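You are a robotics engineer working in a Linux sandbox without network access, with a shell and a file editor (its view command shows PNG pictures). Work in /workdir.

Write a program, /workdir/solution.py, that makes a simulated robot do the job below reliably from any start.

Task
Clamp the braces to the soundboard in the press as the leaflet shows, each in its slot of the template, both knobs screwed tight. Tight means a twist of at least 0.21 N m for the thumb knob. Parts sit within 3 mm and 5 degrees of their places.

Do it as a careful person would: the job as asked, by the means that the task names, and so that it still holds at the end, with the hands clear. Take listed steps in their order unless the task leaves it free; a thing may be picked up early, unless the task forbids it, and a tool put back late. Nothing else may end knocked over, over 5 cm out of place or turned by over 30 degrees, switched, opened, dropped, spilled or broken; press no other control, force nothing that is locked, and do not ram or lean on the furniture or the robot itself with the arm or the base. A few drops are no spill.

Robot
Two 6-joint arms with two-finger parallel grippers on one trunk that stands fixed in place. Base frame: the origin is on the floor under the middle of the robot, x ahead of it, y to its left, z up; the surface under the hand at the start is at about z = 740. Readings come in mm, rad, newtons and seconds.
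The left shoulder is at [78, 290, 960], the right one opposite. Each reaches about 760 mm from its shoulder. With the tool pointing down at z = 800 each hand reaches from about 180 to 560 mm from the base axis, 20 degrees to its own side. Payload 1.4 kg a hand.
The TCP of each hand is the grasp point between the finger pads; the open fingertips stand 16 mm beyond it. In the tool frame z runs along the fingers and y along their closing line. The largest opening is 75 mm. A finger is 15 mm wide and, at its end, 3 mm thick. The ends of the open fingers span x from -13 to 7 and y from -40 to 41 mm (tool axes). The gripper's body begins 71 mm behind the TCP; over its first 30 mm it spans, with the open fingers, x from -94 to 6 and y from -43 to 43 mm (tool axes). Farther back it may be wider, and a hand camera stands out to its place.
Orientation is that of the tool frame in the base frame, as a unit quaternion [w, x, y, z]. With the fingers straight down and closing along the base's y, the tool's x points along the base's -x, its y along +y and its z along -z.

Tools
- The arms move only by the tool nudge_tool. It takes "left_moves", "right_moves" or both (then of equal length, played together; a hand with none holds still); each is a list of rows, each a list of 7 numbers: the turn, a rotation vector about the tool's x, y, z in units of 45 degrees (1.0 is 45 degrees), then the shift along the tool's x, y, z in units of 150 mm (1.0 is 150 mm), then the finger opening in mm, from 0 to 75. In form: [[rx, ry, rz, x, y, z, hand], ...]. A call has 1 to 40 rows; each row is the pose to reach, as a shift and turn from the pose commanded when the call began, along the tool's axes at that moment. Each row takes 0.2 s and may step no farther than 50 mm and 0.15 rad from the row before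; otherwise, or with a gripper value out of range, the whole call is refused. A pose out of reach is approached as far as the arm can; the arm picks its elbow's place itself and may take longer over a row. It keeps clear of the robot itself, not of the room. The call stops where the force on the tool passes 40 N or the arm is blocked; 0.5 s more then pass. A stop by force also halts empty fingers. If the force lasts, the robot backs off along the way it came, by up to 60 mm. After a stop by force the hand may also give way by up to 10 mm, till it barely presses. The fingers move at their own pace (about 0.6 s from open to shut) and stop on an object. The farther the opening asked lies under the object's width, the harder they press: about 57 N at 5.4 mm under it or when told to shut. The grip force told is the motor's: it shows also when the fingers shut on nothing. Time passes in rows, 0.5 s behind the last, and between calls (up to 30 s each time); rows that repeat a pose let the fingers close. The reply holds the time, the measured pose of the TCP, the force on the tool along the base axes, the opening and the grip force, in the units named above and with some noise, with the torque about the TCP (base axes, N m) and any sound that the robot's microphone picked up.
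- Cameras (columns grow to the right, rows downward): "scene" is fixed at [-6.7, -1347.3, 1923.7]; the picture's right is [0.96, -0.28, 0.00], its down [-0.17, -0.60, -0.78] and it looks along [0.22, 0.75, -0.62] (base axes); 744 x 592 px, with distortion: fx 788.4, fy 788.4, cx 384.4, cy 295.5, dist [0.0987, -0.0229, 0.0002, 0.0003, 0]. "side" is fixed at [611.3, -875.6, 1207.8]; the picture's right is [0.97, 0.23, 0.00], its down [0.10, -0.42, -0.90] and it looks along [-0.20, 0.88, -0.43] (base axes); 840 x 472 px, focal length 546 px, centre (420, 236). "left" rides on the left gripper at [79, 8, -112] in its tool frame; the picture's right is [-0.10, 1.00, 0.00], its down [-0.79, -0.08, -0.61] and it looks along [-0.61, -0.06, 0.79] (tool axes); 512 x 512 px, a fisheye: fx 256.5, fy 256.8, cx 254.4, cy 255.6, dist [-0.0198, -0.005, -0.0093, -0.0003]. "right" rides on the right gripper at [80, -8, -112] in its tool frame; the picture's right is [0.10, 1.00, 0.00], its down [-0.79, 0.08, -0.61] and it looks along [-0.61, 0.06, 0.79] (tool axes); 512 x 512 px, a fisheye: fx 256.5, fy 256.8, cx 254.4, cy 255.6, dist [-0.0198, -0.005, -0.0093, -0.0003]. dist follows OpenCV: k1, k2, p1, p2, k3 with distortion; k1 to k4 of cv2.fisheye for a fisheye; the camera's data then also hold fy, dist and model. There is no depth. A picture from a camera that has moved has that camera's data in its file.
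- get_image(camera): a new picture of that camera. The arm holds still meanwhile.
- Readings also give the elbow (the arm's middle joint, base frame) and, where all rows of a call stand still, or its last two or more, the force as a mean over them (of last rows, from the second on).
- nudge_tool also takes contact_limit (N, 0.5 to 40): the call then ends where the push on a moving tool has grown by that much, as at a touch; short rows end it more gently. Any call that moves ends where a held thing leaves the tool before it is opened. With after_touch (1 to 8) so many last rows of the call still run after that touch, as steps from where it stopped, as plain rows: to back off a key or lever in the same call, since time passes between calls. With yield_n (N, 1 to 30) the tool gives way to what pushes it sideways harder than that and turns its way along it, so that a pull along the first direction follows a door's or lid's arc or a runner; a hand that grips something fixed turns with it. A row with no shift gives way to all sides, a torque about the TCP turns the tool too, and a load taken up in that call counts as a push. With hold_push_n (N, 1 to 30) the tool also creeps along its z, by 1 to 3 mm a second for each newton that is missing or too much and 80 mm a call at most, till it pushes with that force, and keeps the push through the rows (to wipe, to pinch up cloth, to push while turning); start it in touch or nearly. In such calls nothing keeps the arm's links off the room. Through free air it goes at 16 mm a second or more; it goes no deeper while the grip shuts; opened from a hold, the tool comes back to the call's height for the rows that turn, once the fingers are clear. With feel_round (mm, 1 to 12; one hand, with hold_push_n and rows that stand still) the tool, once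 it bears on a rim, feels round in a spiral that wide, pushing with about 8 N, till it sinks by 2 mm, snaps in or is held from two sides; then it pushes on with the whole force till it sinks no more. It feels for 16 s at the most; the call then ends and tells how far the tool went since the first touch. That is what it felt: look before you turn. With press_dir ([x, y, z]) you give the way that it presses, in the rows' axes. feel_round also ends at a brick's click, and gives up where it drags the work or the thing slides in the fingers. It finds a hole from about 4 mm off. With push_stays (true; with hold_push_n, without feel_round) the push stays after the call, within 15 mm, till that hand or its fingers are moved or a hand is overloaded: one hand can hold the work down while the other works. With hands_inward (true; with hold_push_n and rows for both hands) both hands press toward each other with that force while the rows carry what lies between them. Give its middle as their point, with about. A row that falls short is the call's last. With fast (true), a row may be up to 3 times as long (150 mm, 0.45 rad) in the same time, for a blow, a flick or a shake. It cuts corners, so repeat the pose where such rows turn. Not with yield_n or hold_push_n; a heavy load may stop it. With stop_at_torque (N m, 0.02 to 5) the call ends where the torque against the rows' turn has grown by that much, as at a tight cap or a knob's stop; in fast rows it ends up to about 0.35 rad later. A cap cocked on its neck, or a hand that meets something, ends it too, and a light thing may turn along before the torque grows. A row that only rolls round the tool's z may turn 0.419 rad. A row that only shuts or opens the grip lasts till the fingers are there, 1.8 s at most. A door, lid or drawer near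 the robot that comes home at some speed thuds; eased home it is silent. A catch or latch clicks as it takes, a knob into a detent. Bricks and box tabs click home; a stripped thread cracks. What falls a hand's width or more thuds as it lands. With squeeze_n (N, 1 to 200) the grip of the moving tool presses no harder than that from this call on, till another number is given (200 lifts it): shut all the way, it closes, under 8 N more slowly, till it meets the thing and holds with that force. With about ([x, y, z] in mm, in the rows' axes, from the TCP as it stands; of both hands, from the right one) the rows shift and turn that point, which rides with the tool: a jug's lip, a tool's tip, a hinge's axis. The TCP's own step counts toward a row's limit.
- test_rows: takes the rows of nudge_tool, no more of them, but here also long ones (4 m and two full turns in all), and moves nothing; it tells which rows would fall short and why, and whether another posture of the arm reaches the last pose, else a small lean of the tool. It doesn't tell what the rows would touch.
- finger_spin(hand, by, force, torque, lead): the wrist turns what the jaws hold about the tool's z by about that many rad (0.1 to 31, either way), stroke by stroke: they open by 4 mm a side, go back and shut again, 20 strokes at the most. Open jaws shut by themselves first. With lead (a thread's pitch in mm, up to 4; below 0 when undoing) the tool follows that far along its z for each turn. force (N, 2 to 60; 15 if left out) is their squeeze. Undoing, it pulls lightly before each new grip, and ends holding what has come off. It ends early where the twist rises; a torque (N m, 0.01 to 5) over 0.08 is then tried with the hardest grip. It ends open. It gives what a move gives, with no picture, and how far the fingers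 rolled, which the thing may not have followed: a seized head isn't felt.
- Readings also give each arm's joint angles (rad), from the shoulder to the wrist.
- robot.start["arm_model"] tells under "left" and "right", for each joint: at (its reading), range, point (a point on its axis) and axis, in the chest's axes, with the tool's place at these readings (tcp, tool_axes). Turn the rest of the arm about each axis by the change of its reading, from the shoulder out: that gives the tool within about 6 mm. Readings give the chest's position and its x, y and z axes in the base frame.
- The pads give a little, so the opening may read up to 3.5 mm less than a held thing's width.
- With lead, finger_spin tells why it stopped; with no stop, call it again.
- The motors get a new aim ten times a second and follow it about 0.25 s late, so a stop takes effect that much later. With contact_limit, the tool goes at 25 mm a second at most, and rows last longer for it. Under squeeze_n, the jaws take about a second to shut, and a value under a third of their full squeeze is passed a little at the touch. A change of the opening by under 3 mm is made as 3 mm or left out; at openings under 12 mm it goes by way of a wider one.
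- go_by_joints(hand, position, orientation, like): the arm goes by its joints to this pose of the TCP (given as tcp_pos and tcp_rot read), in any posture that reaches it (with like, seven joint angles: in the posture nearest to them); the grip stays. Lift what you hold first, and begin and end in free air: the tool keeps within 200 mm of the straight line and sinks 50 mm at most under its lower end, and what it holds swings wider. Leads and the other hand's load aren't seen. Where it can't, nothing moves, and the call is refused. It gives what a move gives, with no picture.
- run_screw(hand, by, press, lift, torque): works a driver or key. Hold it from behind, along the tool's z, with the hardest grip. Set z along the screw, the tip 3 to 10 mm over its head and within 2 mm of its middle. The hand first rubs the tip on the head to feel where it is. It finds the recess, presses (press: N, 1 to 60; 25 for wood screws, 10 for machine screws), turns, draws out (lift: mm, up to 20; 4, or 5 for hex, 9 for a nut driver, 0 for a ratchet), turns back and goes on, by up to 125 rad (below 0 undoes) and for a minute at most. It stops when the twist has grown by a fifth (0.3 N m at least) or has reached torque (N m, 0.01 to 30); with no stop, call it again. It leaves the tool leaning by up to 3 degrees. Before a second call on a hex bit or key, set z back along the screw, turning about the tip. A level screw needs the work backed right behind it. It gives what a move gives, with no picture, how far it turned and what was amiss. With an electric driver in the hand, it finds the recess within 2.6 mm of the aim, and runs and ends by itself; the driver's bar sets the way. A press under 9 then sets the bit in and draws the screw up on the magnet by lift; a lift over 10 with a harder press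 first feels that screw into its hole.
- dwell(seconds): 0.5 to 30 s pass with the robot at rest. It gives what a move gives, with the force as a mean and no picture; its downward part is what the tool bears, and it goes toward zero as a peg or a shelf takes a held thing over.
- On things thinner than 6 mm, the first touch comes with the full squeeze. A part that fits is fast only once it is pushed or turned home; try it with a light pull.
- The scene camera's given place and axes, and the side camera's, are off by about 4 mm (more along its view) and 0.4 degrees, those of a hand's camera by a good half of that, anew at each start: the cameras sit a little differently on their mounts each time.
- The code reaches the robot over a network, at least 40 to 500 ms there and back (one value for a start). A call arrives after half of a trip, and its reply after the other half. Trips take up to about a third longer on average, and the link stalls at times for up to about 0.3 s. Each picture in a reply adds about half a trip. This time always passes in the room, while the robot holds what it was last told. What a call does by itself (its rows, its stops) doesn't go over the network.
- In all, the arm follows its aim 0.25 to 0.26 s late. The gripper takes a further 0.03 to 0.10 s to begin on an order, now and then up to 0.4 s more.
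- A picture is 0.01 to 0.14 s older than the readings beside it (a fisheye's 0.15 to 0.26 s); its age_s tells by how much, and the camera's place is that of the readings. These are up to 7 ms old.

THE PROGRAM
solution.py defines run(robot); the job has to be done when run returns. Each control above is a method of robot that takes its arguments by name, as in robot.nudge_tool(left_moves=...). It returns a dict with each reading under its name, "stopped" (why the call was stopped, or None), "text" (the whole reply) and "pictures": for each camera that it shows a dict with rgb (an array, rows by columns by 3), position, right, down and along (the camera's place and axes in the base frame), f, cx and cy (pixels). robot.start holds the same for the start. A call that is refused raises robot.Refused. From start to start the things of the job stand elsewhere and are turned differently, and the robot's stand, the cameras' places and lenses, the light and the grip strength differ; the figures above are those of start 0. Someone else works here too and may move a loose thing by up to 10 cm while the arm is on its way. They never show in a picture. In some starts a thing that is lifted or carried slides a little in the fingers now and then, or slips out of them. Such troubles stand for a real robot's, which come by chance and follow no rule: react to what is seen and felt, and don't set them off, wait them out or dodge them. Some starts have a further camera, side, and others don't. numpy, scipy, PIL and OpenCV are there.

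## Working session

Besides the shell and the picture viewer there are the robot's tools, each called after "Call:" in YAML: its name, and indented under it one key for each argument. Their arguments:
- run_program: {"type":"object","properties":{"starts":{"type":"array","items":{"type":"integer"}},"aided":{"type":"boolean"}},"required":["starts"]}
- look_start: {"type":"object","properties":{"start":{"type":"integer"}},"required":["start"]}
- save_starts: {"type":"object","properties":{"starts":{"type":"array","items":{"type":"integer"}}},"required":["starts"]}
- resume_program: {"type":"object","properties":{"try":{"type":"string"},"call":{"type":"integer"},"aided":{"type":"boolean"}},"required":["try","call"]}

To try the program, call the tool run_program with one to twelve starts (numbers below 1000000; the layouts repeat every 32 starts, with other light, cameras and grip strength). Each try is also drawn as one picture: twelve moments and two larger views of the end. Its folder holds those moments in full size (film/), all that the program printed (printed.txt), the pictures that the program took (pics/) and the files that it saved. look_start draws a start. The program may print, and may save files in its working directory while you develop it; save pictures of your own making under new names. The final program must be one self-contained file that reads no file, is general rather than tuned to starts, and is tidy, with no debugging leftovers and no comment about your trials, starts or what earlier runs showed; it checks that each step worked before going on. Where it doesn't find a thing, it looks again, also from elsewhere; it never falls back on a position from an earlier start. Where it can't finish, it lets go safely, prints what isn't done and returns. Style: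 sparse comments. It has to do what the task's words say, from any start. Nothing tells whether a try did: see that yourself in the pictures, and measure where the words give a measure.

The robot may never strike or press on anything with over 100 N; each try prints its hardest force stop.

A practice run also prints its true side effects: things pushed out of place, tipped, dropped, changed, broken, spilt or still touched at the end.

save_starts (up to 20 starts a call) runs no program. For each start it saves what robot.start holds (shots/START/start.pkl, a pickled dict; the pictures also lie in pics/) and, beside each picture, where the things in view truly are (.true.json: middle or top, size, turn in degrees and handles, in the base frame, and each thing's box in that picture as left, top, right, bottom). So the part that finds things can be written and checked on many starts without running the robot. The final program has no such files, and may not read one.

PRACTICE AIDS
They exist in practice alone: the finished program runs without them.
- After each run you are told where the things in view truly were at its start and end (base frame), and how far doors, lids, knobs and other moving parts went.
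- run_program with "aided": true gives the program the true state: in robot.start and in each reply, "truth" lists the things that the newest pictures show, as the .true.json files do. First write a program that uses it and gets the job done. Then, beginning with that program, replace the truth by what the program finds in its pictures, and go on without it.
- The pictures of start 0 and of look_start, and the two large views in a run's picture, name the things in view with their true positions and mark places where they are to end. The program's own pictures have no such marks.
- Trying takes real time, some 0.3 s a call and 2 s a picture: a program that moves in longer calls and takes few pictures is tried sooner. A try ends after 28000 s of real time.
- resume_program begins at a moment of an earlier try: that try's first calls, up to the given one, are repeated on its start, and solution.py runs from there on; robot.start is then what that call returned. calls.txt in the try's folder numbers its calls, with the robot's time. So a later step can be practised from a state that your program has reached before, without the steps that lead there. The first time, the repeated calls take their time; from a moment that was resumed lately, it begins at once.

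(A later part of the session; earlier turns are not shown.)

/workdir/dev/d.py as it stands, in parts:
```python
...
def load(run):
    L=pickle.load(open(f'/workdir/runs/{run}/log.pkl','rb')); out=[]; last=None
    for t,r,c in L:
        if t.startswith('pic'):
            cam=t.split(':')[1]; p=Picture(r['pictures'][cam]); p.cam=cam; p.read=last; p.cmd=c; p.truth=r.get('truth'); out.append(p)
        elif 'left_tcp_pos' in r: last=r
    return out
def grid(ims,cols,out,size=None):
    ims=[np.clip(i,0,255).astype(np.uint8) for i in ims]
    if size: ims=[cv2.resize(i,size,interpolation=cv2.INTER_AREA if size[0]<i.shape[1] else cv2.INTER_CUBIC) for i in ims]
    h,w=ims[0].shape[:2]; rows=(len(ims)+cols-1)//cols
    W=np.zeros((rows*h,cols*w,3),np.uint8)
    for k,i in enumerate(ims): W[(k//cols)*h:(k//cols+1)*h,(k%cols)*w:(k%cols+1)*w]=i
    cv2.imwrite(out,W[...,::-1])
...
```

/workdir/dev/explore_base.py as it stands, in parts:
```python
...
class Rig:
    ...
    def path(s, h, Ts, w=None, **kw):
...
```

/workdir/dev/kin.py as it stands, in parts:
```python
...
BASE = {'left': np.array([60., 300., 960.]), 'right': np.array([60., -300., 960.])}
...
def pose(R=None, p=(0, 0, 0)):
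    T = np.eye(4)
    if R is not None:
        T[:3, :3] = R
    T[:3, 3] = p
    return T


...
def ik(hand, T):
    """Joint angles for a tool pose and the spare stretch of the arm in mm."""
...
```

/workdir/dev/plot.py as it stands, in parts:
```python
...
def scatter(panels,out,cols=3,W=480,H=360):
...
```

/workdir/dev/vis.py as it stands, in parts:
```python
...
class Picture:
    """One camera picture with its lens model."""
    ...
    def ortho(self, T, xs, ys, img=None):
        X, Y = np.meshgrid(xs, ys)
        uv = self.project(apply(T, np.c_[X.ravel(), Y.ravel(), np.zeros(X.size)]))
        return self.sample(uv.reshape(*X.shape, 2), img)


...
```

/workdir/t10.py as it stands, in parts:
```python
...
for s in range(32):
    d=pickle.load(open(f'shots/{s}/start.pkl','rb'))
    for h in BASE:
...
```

View /workdir/v1.png

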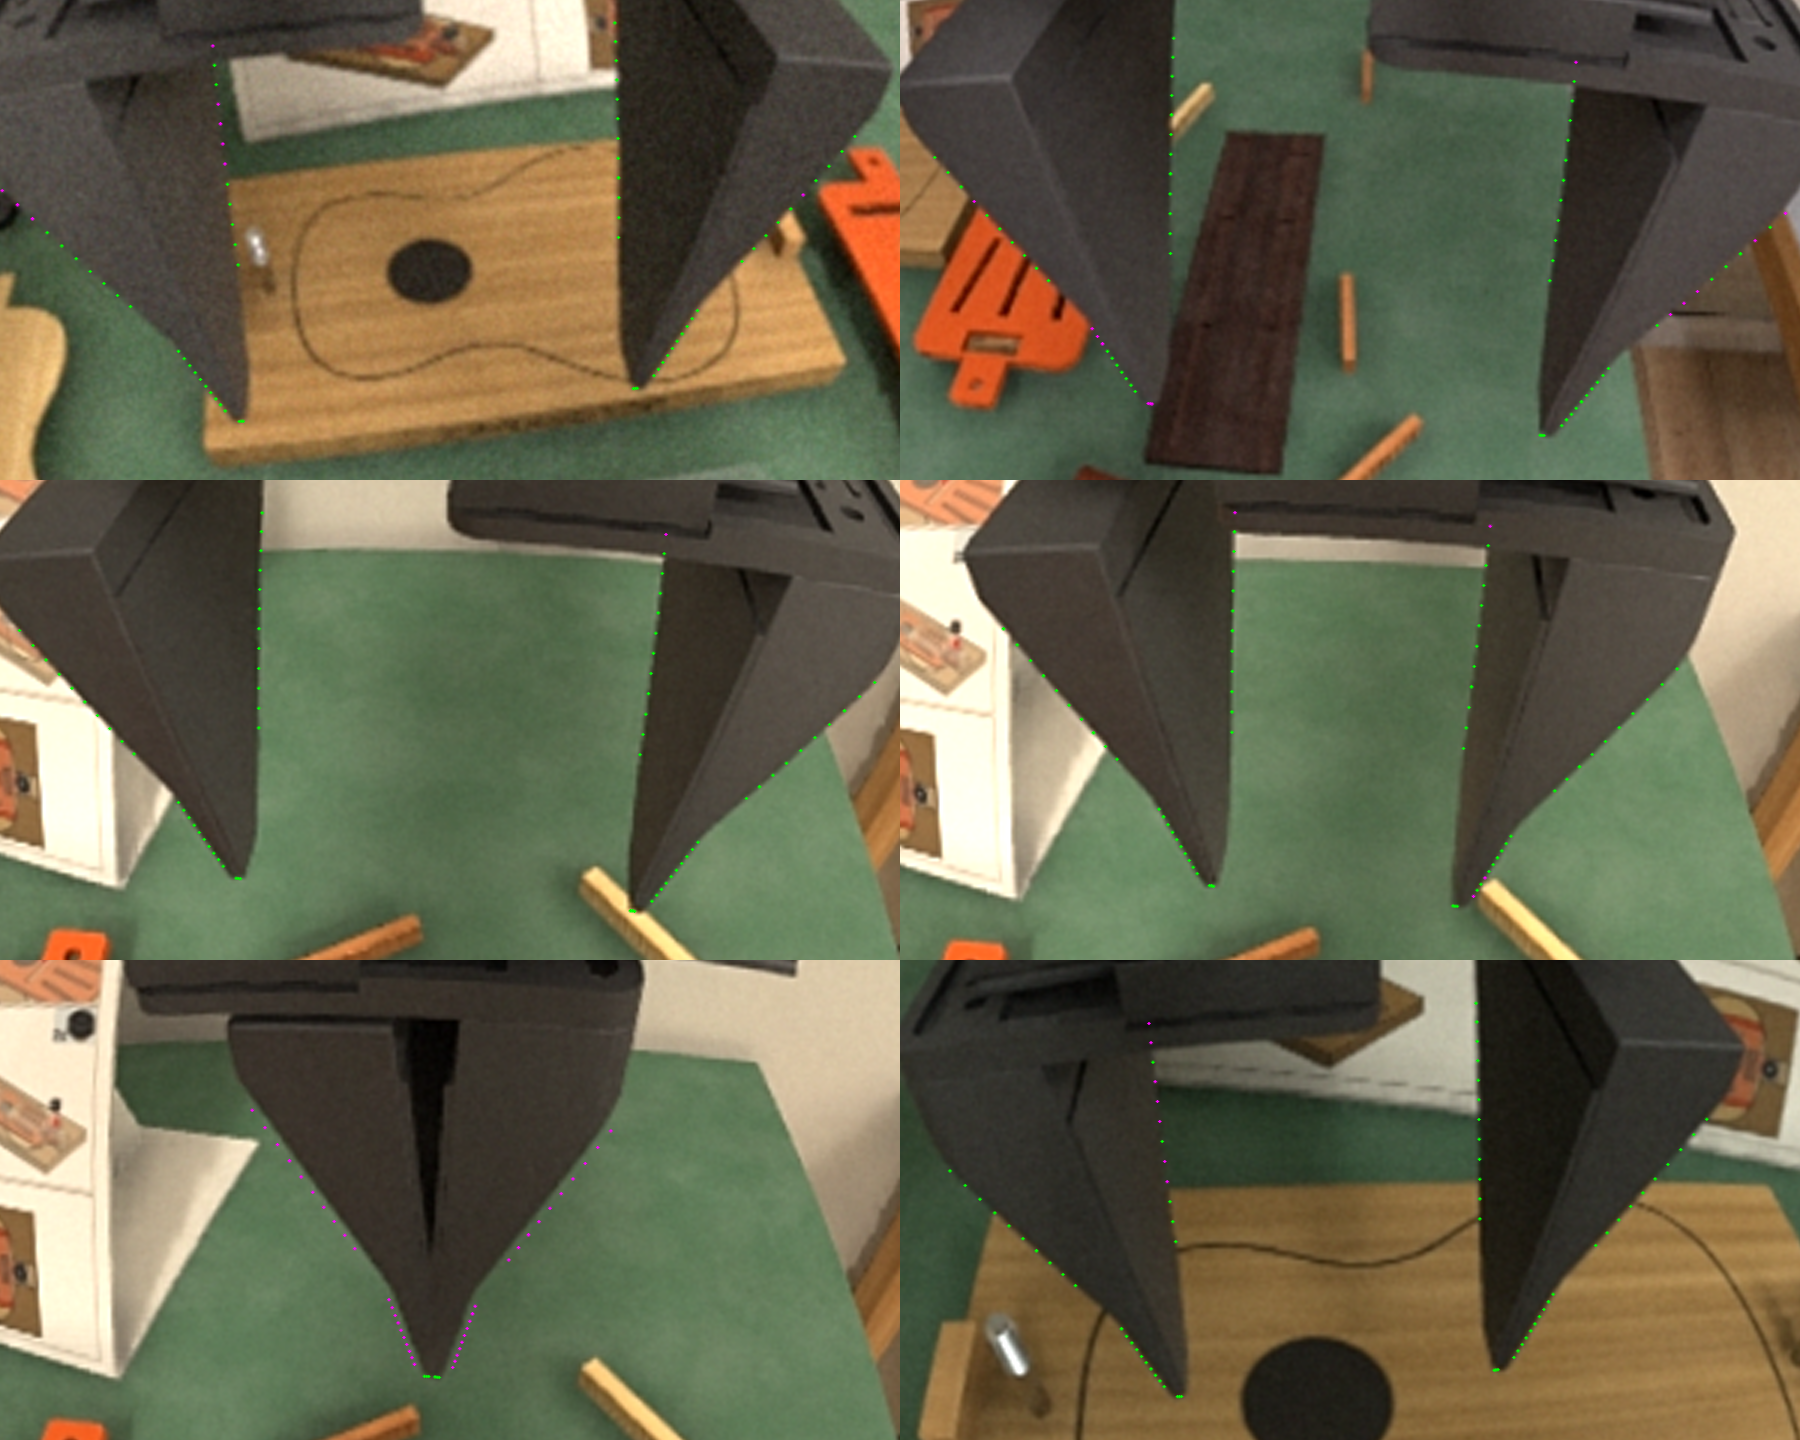

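```bash
cd /workdir; cat > t11.py <<'E'
import sys; sys.path.insert(0,'dev')
from d import *
L=pickle.load(open('runs/005_start23/log.pkl','rb'))
marks=[i for i,l in enumerate(L) if l[0]=='mark']
sg=np.array([1,1,-1,1,1,1.])
pan=[]
Q=lambda r,h: np.degrees(np.array(r[h+'_joint angles'])[[0,1,3,4,5,6]])
for j in range(6):
    ser=[]
    for h in BASE:
        q=[Q(L[marks[1]-1][1],h)]+[Q(l[1],h) for l in L[marks[1]+1:]]
        d=np.diff(q,axis=0)[:,j]; amp=np.array([a*s for a in np.arange(.4,3,.2) for s in(1,1,-1,-1)])*sg[j]
        ser.append((amp,d[:len(amp)]))
    pan.append((f'pulse j{j+1}',ser,(-3,3,-2,2)))
for j in range(6):
    ser=[]
    for h in BASE:
        S=L[2:marks[0]]; c=np.array([np.degrees(ik(h,l[2][h])[0][j]) for l in S]); q=np.array([Q(l[1],h)[j] for l in S])
        ser.append((c-c[0],q-c[0],1))
    pan.append((f'ramp j{j+1}',ser))
scatter(pan,'v1.png',3,480,260)
print(L[5][1]['text'][:700])
E
python3 t11.py
```

```text
t: 8.0
left_tcp_pos: [517.9, 198.2, 861.8]
left_tcp_rot: [0.169, -0.003, 0.985, -0.03]
left_force: [-4.8, 1.4, -0.6]
left_ft_torque: [-0.07, 0.02, -0.01]
left_width: 75.0
left_gripper_force: 0.1
left_joint angles: [0.202, 0.674, 0.0, 1.393, 0.731, 1.581, 0.206]
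left_elbow: [241.0, 263.0, 1165.9]
right_tcp_pos: [420.9, -298.9, 843.6]
right_tcp_rot: [0.003, 0.002, 1.0, -0.001]
right_force: [-3.4, -0.6, 0.6]
right_ft_torque: [0.01, -0.03, 0.01]
right_width: 75.0
right_gripper_force: 0.1
right_joint angles: [0.003, 0.6, 0.0, 1.592, 0.942, 1.573, 0.005]
right_elbow: [229.0, -300.0, 1177.9]
left joints allow a turn about the tool's z of: [2.269, -1.92]
right joints allow a turn about the tool's z 
```

View /workdir/v1.png

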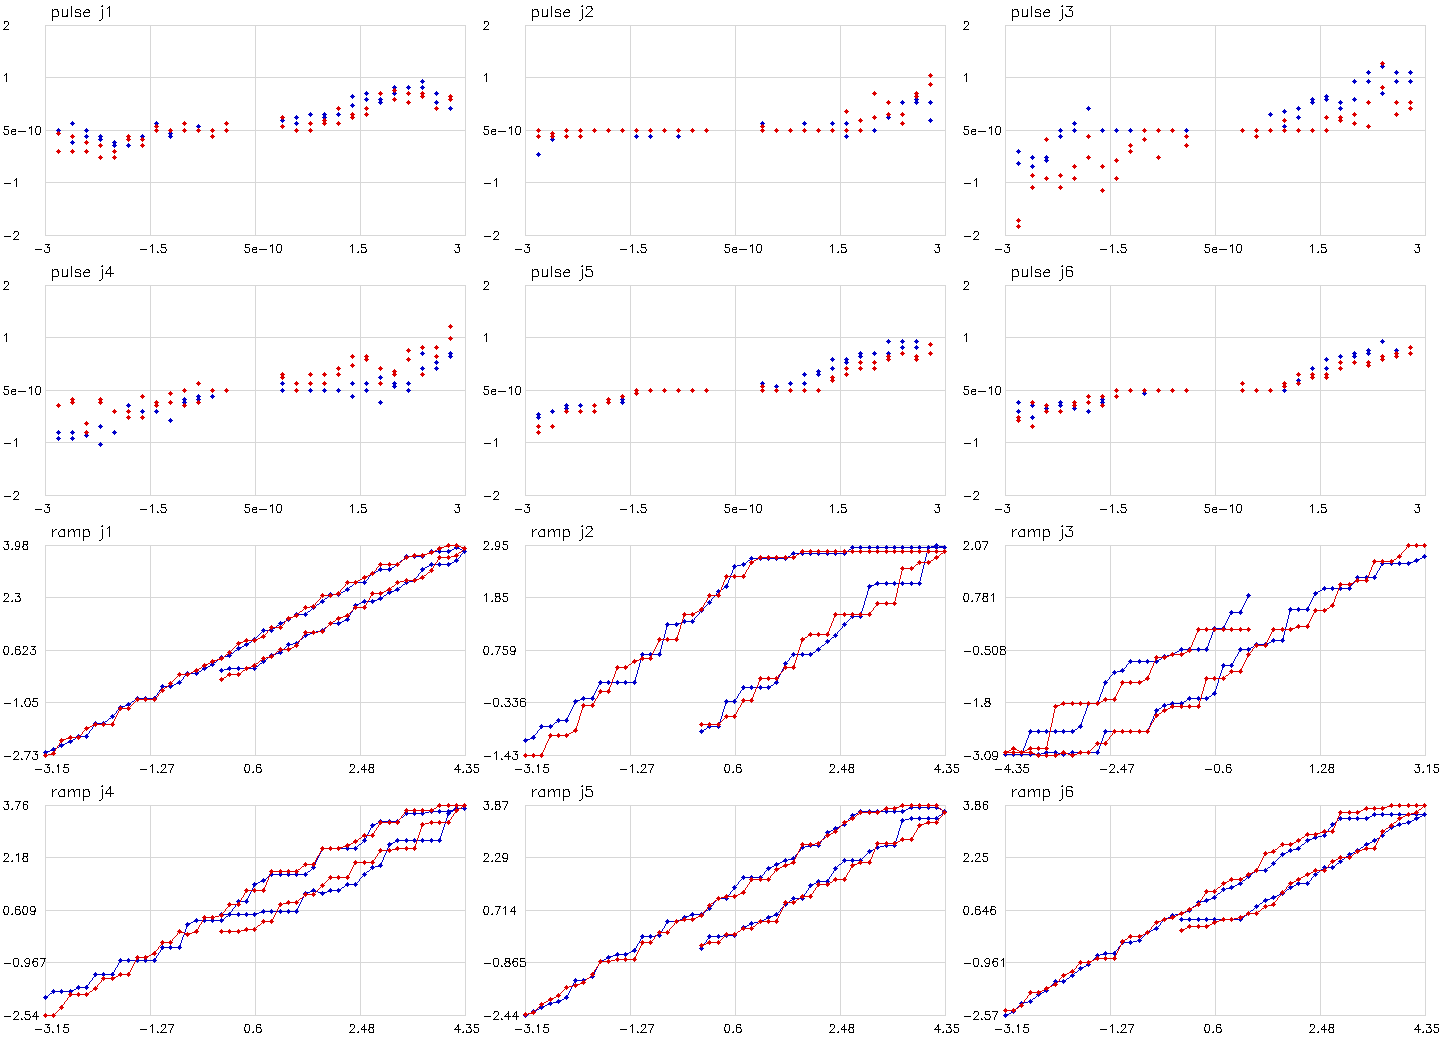

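```bash
cd /workdir; cat > t12.py <<'E'
import sys; sys.path.insert(0,'dev')
from d import *
ims=[]
for s in (8,11,16,4,22,20,25,12):
    d=pickle.load(open(f'shots/{s}/start.pkl','rb')); p=Picture(d['pictures']['scene'])
    im=p.ortho(pose(None,(0,0,742)),np.arange(150,1000,2.2),np.arange(750,-750,-2.2)).astype(np.uint8).copy()
    cv2.putText(im,str(s),(5,20),0,.7,(255,0,0),2); ims.append(im)
grid(ims,4,'v1.png')
for s in range(32):
    for f in glob.glob(f'shots/{s}/pics/*.true.json'):
        for t in json.load(open(f))['things']:
            if 'leaf' in t['name'] or t['name'] not in ('spruce soundboard','orange template','cross brace','fan brace','tail block','clear caul','thumb knob','press base','brace holder','soundboard rest','template rest'): print(s,t['name'],t['centre'],t['size'],t['yaw'])
E
python3 t12.py
```

```text
2 leaflet [736.0, -19.0, 873.0] [420.0, 193.0, 265.0] -99.0
2 leaflet [736.0, -19.0, 873.0] [420.0, 193.0, 265.0] -99.0
2 leaflet [736.0, -19.0, 873.0] [420.0, 193.0, 265.0] -99.0
2 leaflet [736.0, -19.0, 873.0] [420.0, 193.0, 265.0] -99.0
```

View /workdir/v1.png

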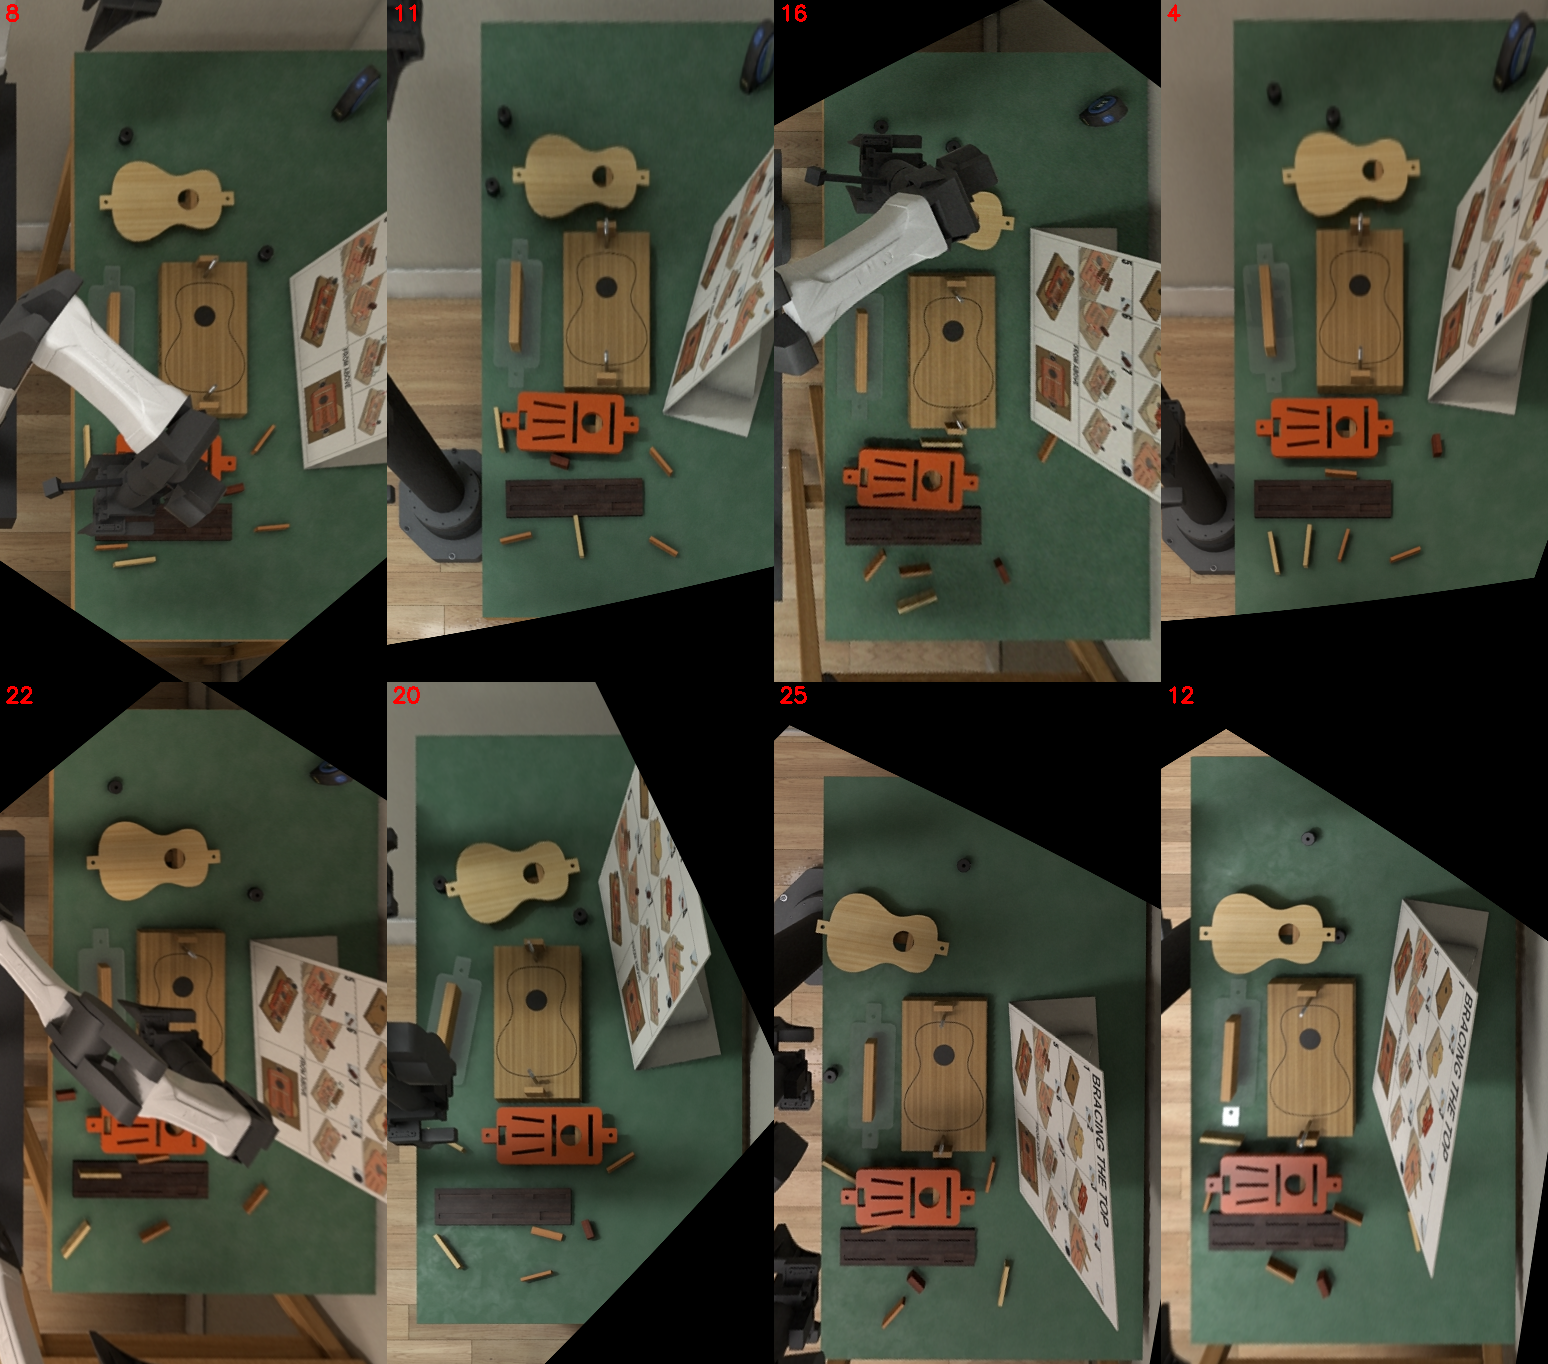

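```bash
cd /workdir; cat t4.py; cat dev/ex2.py; python3 -c "
import pickle
ppar,_=0,0
import sys; sys.path.insert(0,'dev')
from d import *
print({k:round(float(v),2) for k,v in pickle.load(open('dev/press_ba.pkl','rb'))[0].items() if k[0]!='r'})
for p in pickle.load(open('dev/parts_ba.pkl','rb')): print({k:round(float(v),2) for k,v in p.items()})
"; sed -n '/def tmpl/,/^tp=/p;/def board/,/^bp=/p;/def caul/,/^cp=/p' t5.py
```

```text
import sys; sys.path.insert(0,'dev')
from d import *
masks=pickle.load(open('dev/masks75.pkl','rb'))
par,obs=pickle.load(open('dev/press_ba.pkl','rb'))
A=pose(rz(np.pi/2),(485,40,761))
P=load('004_start23')
for r,i,C in obs:
    if r=='004_start23': P[i].T=A@inv(C)
xs,ys=np.arange(-170,170,1/3),np.arange(100,-100,-1/3)
def mosaic(T,ids):
    st=[]
    for i in ids:
        p=P[i]; im=p.ortho(T,xs,ys); m=p.ortho(T,xs,ys,masks[p.cam].astype(np.float32))>.9
        st.append(np.where(m[...,None],im,np.nan))
    im=np.nan_to_num(np.nanmedian(st,0)).astype(np.uint8).copy()
    for x in range(-160,161,20): cv2.line(im,((x+170)*3,0),((x+170)*3,8),(255,255,255)); cv2.putText(im,str(x),((x+170)*3-12,20),0,.35,(255,255,255))
    for y in range(-80,81,20): cv2.line(im,(0,(100-y)*3),(8,(100-y)*3),(255,255,255)); cv2.putText(im,str(y),(10,(100-y)*3+4),0,.35,(255,255,255))
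    return im
import warnings; warnings.simplefilter('ignore')
grid([mosaic(pose(rz(np.radians(1)),(419,-212,771)),[60,61,64,66,62]),mosaic(pose(rz(np.radians(-2)),(380,308,766)),[27,29,26]),mosaic(pose(rz(np.radians(91)),(313,28,748)),[24,26,20,35,22,28]),mosaic(pose(rz(0),(404,-352,747)),[61,64,66,62])],2,'v1.png')
import time


def run(robot):
    g = Rig(robot)
    rng = np.random.default_rng(1)
    tr = {t['name']: t for t in robot.start['truth']}
    px, py = 485, 40
    try:
        for h in ['left', 'right']:
            s = 1 if h == 'left' else -1
            n = 0
            while n < 26:
                if n < 16:
                    c = np.array([px + rng.uniform(-60, 40), py + rng.uniform(-140, 140), rng.uniform(850, 930)])
                elif h == 'left':
                    c = np.array([rng.uniform(300, 500), rng.uniform(100, 400), rng.uniform(830, 920)])
                else:
                    c = np.array([rng.uniform(330, 560), rng.uniform(-260, -160), rng.uniform(830, 920)])
                b = np.degrees(np.arctan2(c[1] - 300 * s, c[0] - 60))
                T = pose(tool_R(b + rng.uniform(-100, 100), rng.uniform(0, 30), b + rng.uniform(-40, 40)), c)
                if not reachable(h, T) or (T @ [79, 0, -112, 1])[2] < 890:
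                    continue
                n += 1
                q = ik(h, T)[0]
                mid = chain(h, (q + ik(h, g.cmd[h])[0]) / 2)[0]
                if mid[2, 3] < 830:
                    n -= 1
                    continue
                g.goq(h, q, hold=2)
                g.show(h)
                g.snap(h)
                if n in (3, 9):
                    for k in range(3):
                        g.note('dwell', robot.dwell(seconds=1.0 + 2 * k)); g.show(h)
                    for k in range(25):
                        q1 = q + np.radians(rng.normal(0, 1.5, 6))
                        if not reachable(h, chain(h, q1)[0], .03, 4):
                            continue
                        g.goq(h, q1); g.show(h)
                        if k < 4:
                            g.snap(h)
            T = pose(tool_R(), (300, 450 * s, 950))
            g.goq(h, ik(h, T)[0]); g.show(h)
            T = pose(tool_R(10), (330, 420 * s, 930))
            res = robot.go_by_joints(hand=h, position=list(T[:3, 3]), orientation=list(Ro.from_matrix(T[:3, :3]).as_quat()[[3, 0, 1, 2]]))
            g.cmd[h] = T
            g.note('gbj', res); print(res['text']); g.show(h)
            for dz in (20, -20):
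                T2 = T.copy(); T2[2, 3] += dz
                g.go(h, T2); g.show(h)
        g.snap('scene'); g.snap('side')
    finally:
        g.save()
{'W': 183.66, 'h': 20.69, 'cx': 46.01, 'cr': 22.92, 'L': 328.0}
{'a': 112.14, 'b': 60.12, 'r': 12.98, 'half': 15.33, 'rt': 5.77, 'h': 2.01, 'sr': 22.48, 'sx': 46.08, 'cw': 9.13, 'cl': 88.27, 'c1': 10.02, 'c2': 87.79, 'tw': 15.99, 'tl': 40.44, 'tx': -99.7, 'fl': 68.54, 'fw': 7.2, 'f0': -44.91, 'fx': -44.9, 'fy': 33.91, 'fa': 6.99, 'hr': 3.81, 'hx': 130.54}
{'r0': 117.56, 'r1': 118.59, 'r2': 119.29, 'r3': 118.58, 'r4': 113.82, 'r5': 102.48, 'r6': 85.01, 'r7': 67.71, 'r8': 59.65, 'r9': 55.88, 'r10': 54.83, 'r11': 55.83, 'r12': 59.32, 'r13': 65.71, 'r14': 74.6, 'r15': 85.93, 'r16': 97.34, 'r17': 107.17, 'r18': 115.19, 'r19': 120.51, 'r20': 122.63, 'r21': 122.17, 'r22': 120.53, 'r23': 119.03, 'r24': 118.5, 'half': 14.15, 'sr': 22.66, 'sx': 45.96, 'hr': 3.93, 'hx': 130.67}
{'a': 116.94, 'b': 50.15, 'r': 12.62, 'half': 17.02, 'rt': 4.81, 'h': 0.74, 'hl': 167.58, 'hw': 20.29, 'top': 24.33, 'hr': 4.26, 'hx': 130.95}
def tmpl(p):
    E=prism(eared(p['a'],p['b'],p['r'],144,p['half'],p['rt']),0,p['h'],w)
    holes=[circle(p['sr'],p['sx']),rect(p['cw'],p['cl'],p['c1']),rect(p['cw'],p['cl'],p['c2']),rect(p['tw'],p['tl'],p['tx']),rect(p['fl'],p['fw'],p['f0']),
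      rect(p['fl'],p['fw'],p['fx'],p['fy'],-np.radians(p['fa'])),rect(p['fl'],p['fw'],p['fx'],-p['fy'],np.radians(p['fa']))]
    for q in holes: E+=ring(q[::-1],p['h'],w,1,2.5)
    for s in(1,-1): E+=ring(circle(p['hr'],s*p['hx'])[::-1],p['h'],w,1,1.5)
    return E
tp=dict(a=112,b=59.5,r=12,half=15,rt=4,h=7,sr=24,sx=46,cw=10.5,cl=89.5,c1=9.5,c2=87,tw=17.5,tl=41.5,tx=-100,fl=69.5,fw=8.5,f0=-45,fx=-45,fy=34,fa=7,hr=4.5,hx=131)
def board(p):
    o=bout([p[f'r{i}'] for i in range(25)],360)
    up=o[:181]; up=up[up[:,1]>16]
    top=np.vstack([[144,p['half']],[up[0,0]+.15,p['half']],up,[up[-1,0]-.15,p['half']],[-144,p['half']]])
    E=prism(np.vstack([top,top[::-1]*[1,-1]]),0,2,(.7,-.3,0))+ring(circle(p['sr'],p['sx'])[::-1],2,(.4,.2,0),1,2.5)
    for s in(1,-1): E+=ring(circle(p['hr'],s*p['hx'])[::-1],2,(.5,0,0),1,1.5)
    return E
bp={f'r{i}':ppar[f'r{i}']-1 for i in range(25)}; bp.update(half=14.5,sr=23,sx=46,hr=4.5,hx=131)
def caul(p):
    g=(.8,-.5,.6)
    E=prism(eared(p['a'],p['b'],p['r'],160,p['half'],p['rt']),0,p['h'],g)+block(p['hl'],p['hw'],p['h'],p['top'],(1,-.5,-.5))
    for s in(1,-1): E+=ring(circle(p['hr'],s*p['hx'])[::-1],p['h'],g,1,1.5)
    return E
cp=dict(a=118,b=50,r=12,half=17,rt=3,h=8,hl=160,hw=18,top=34,hr=4.5,hx=131)
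```

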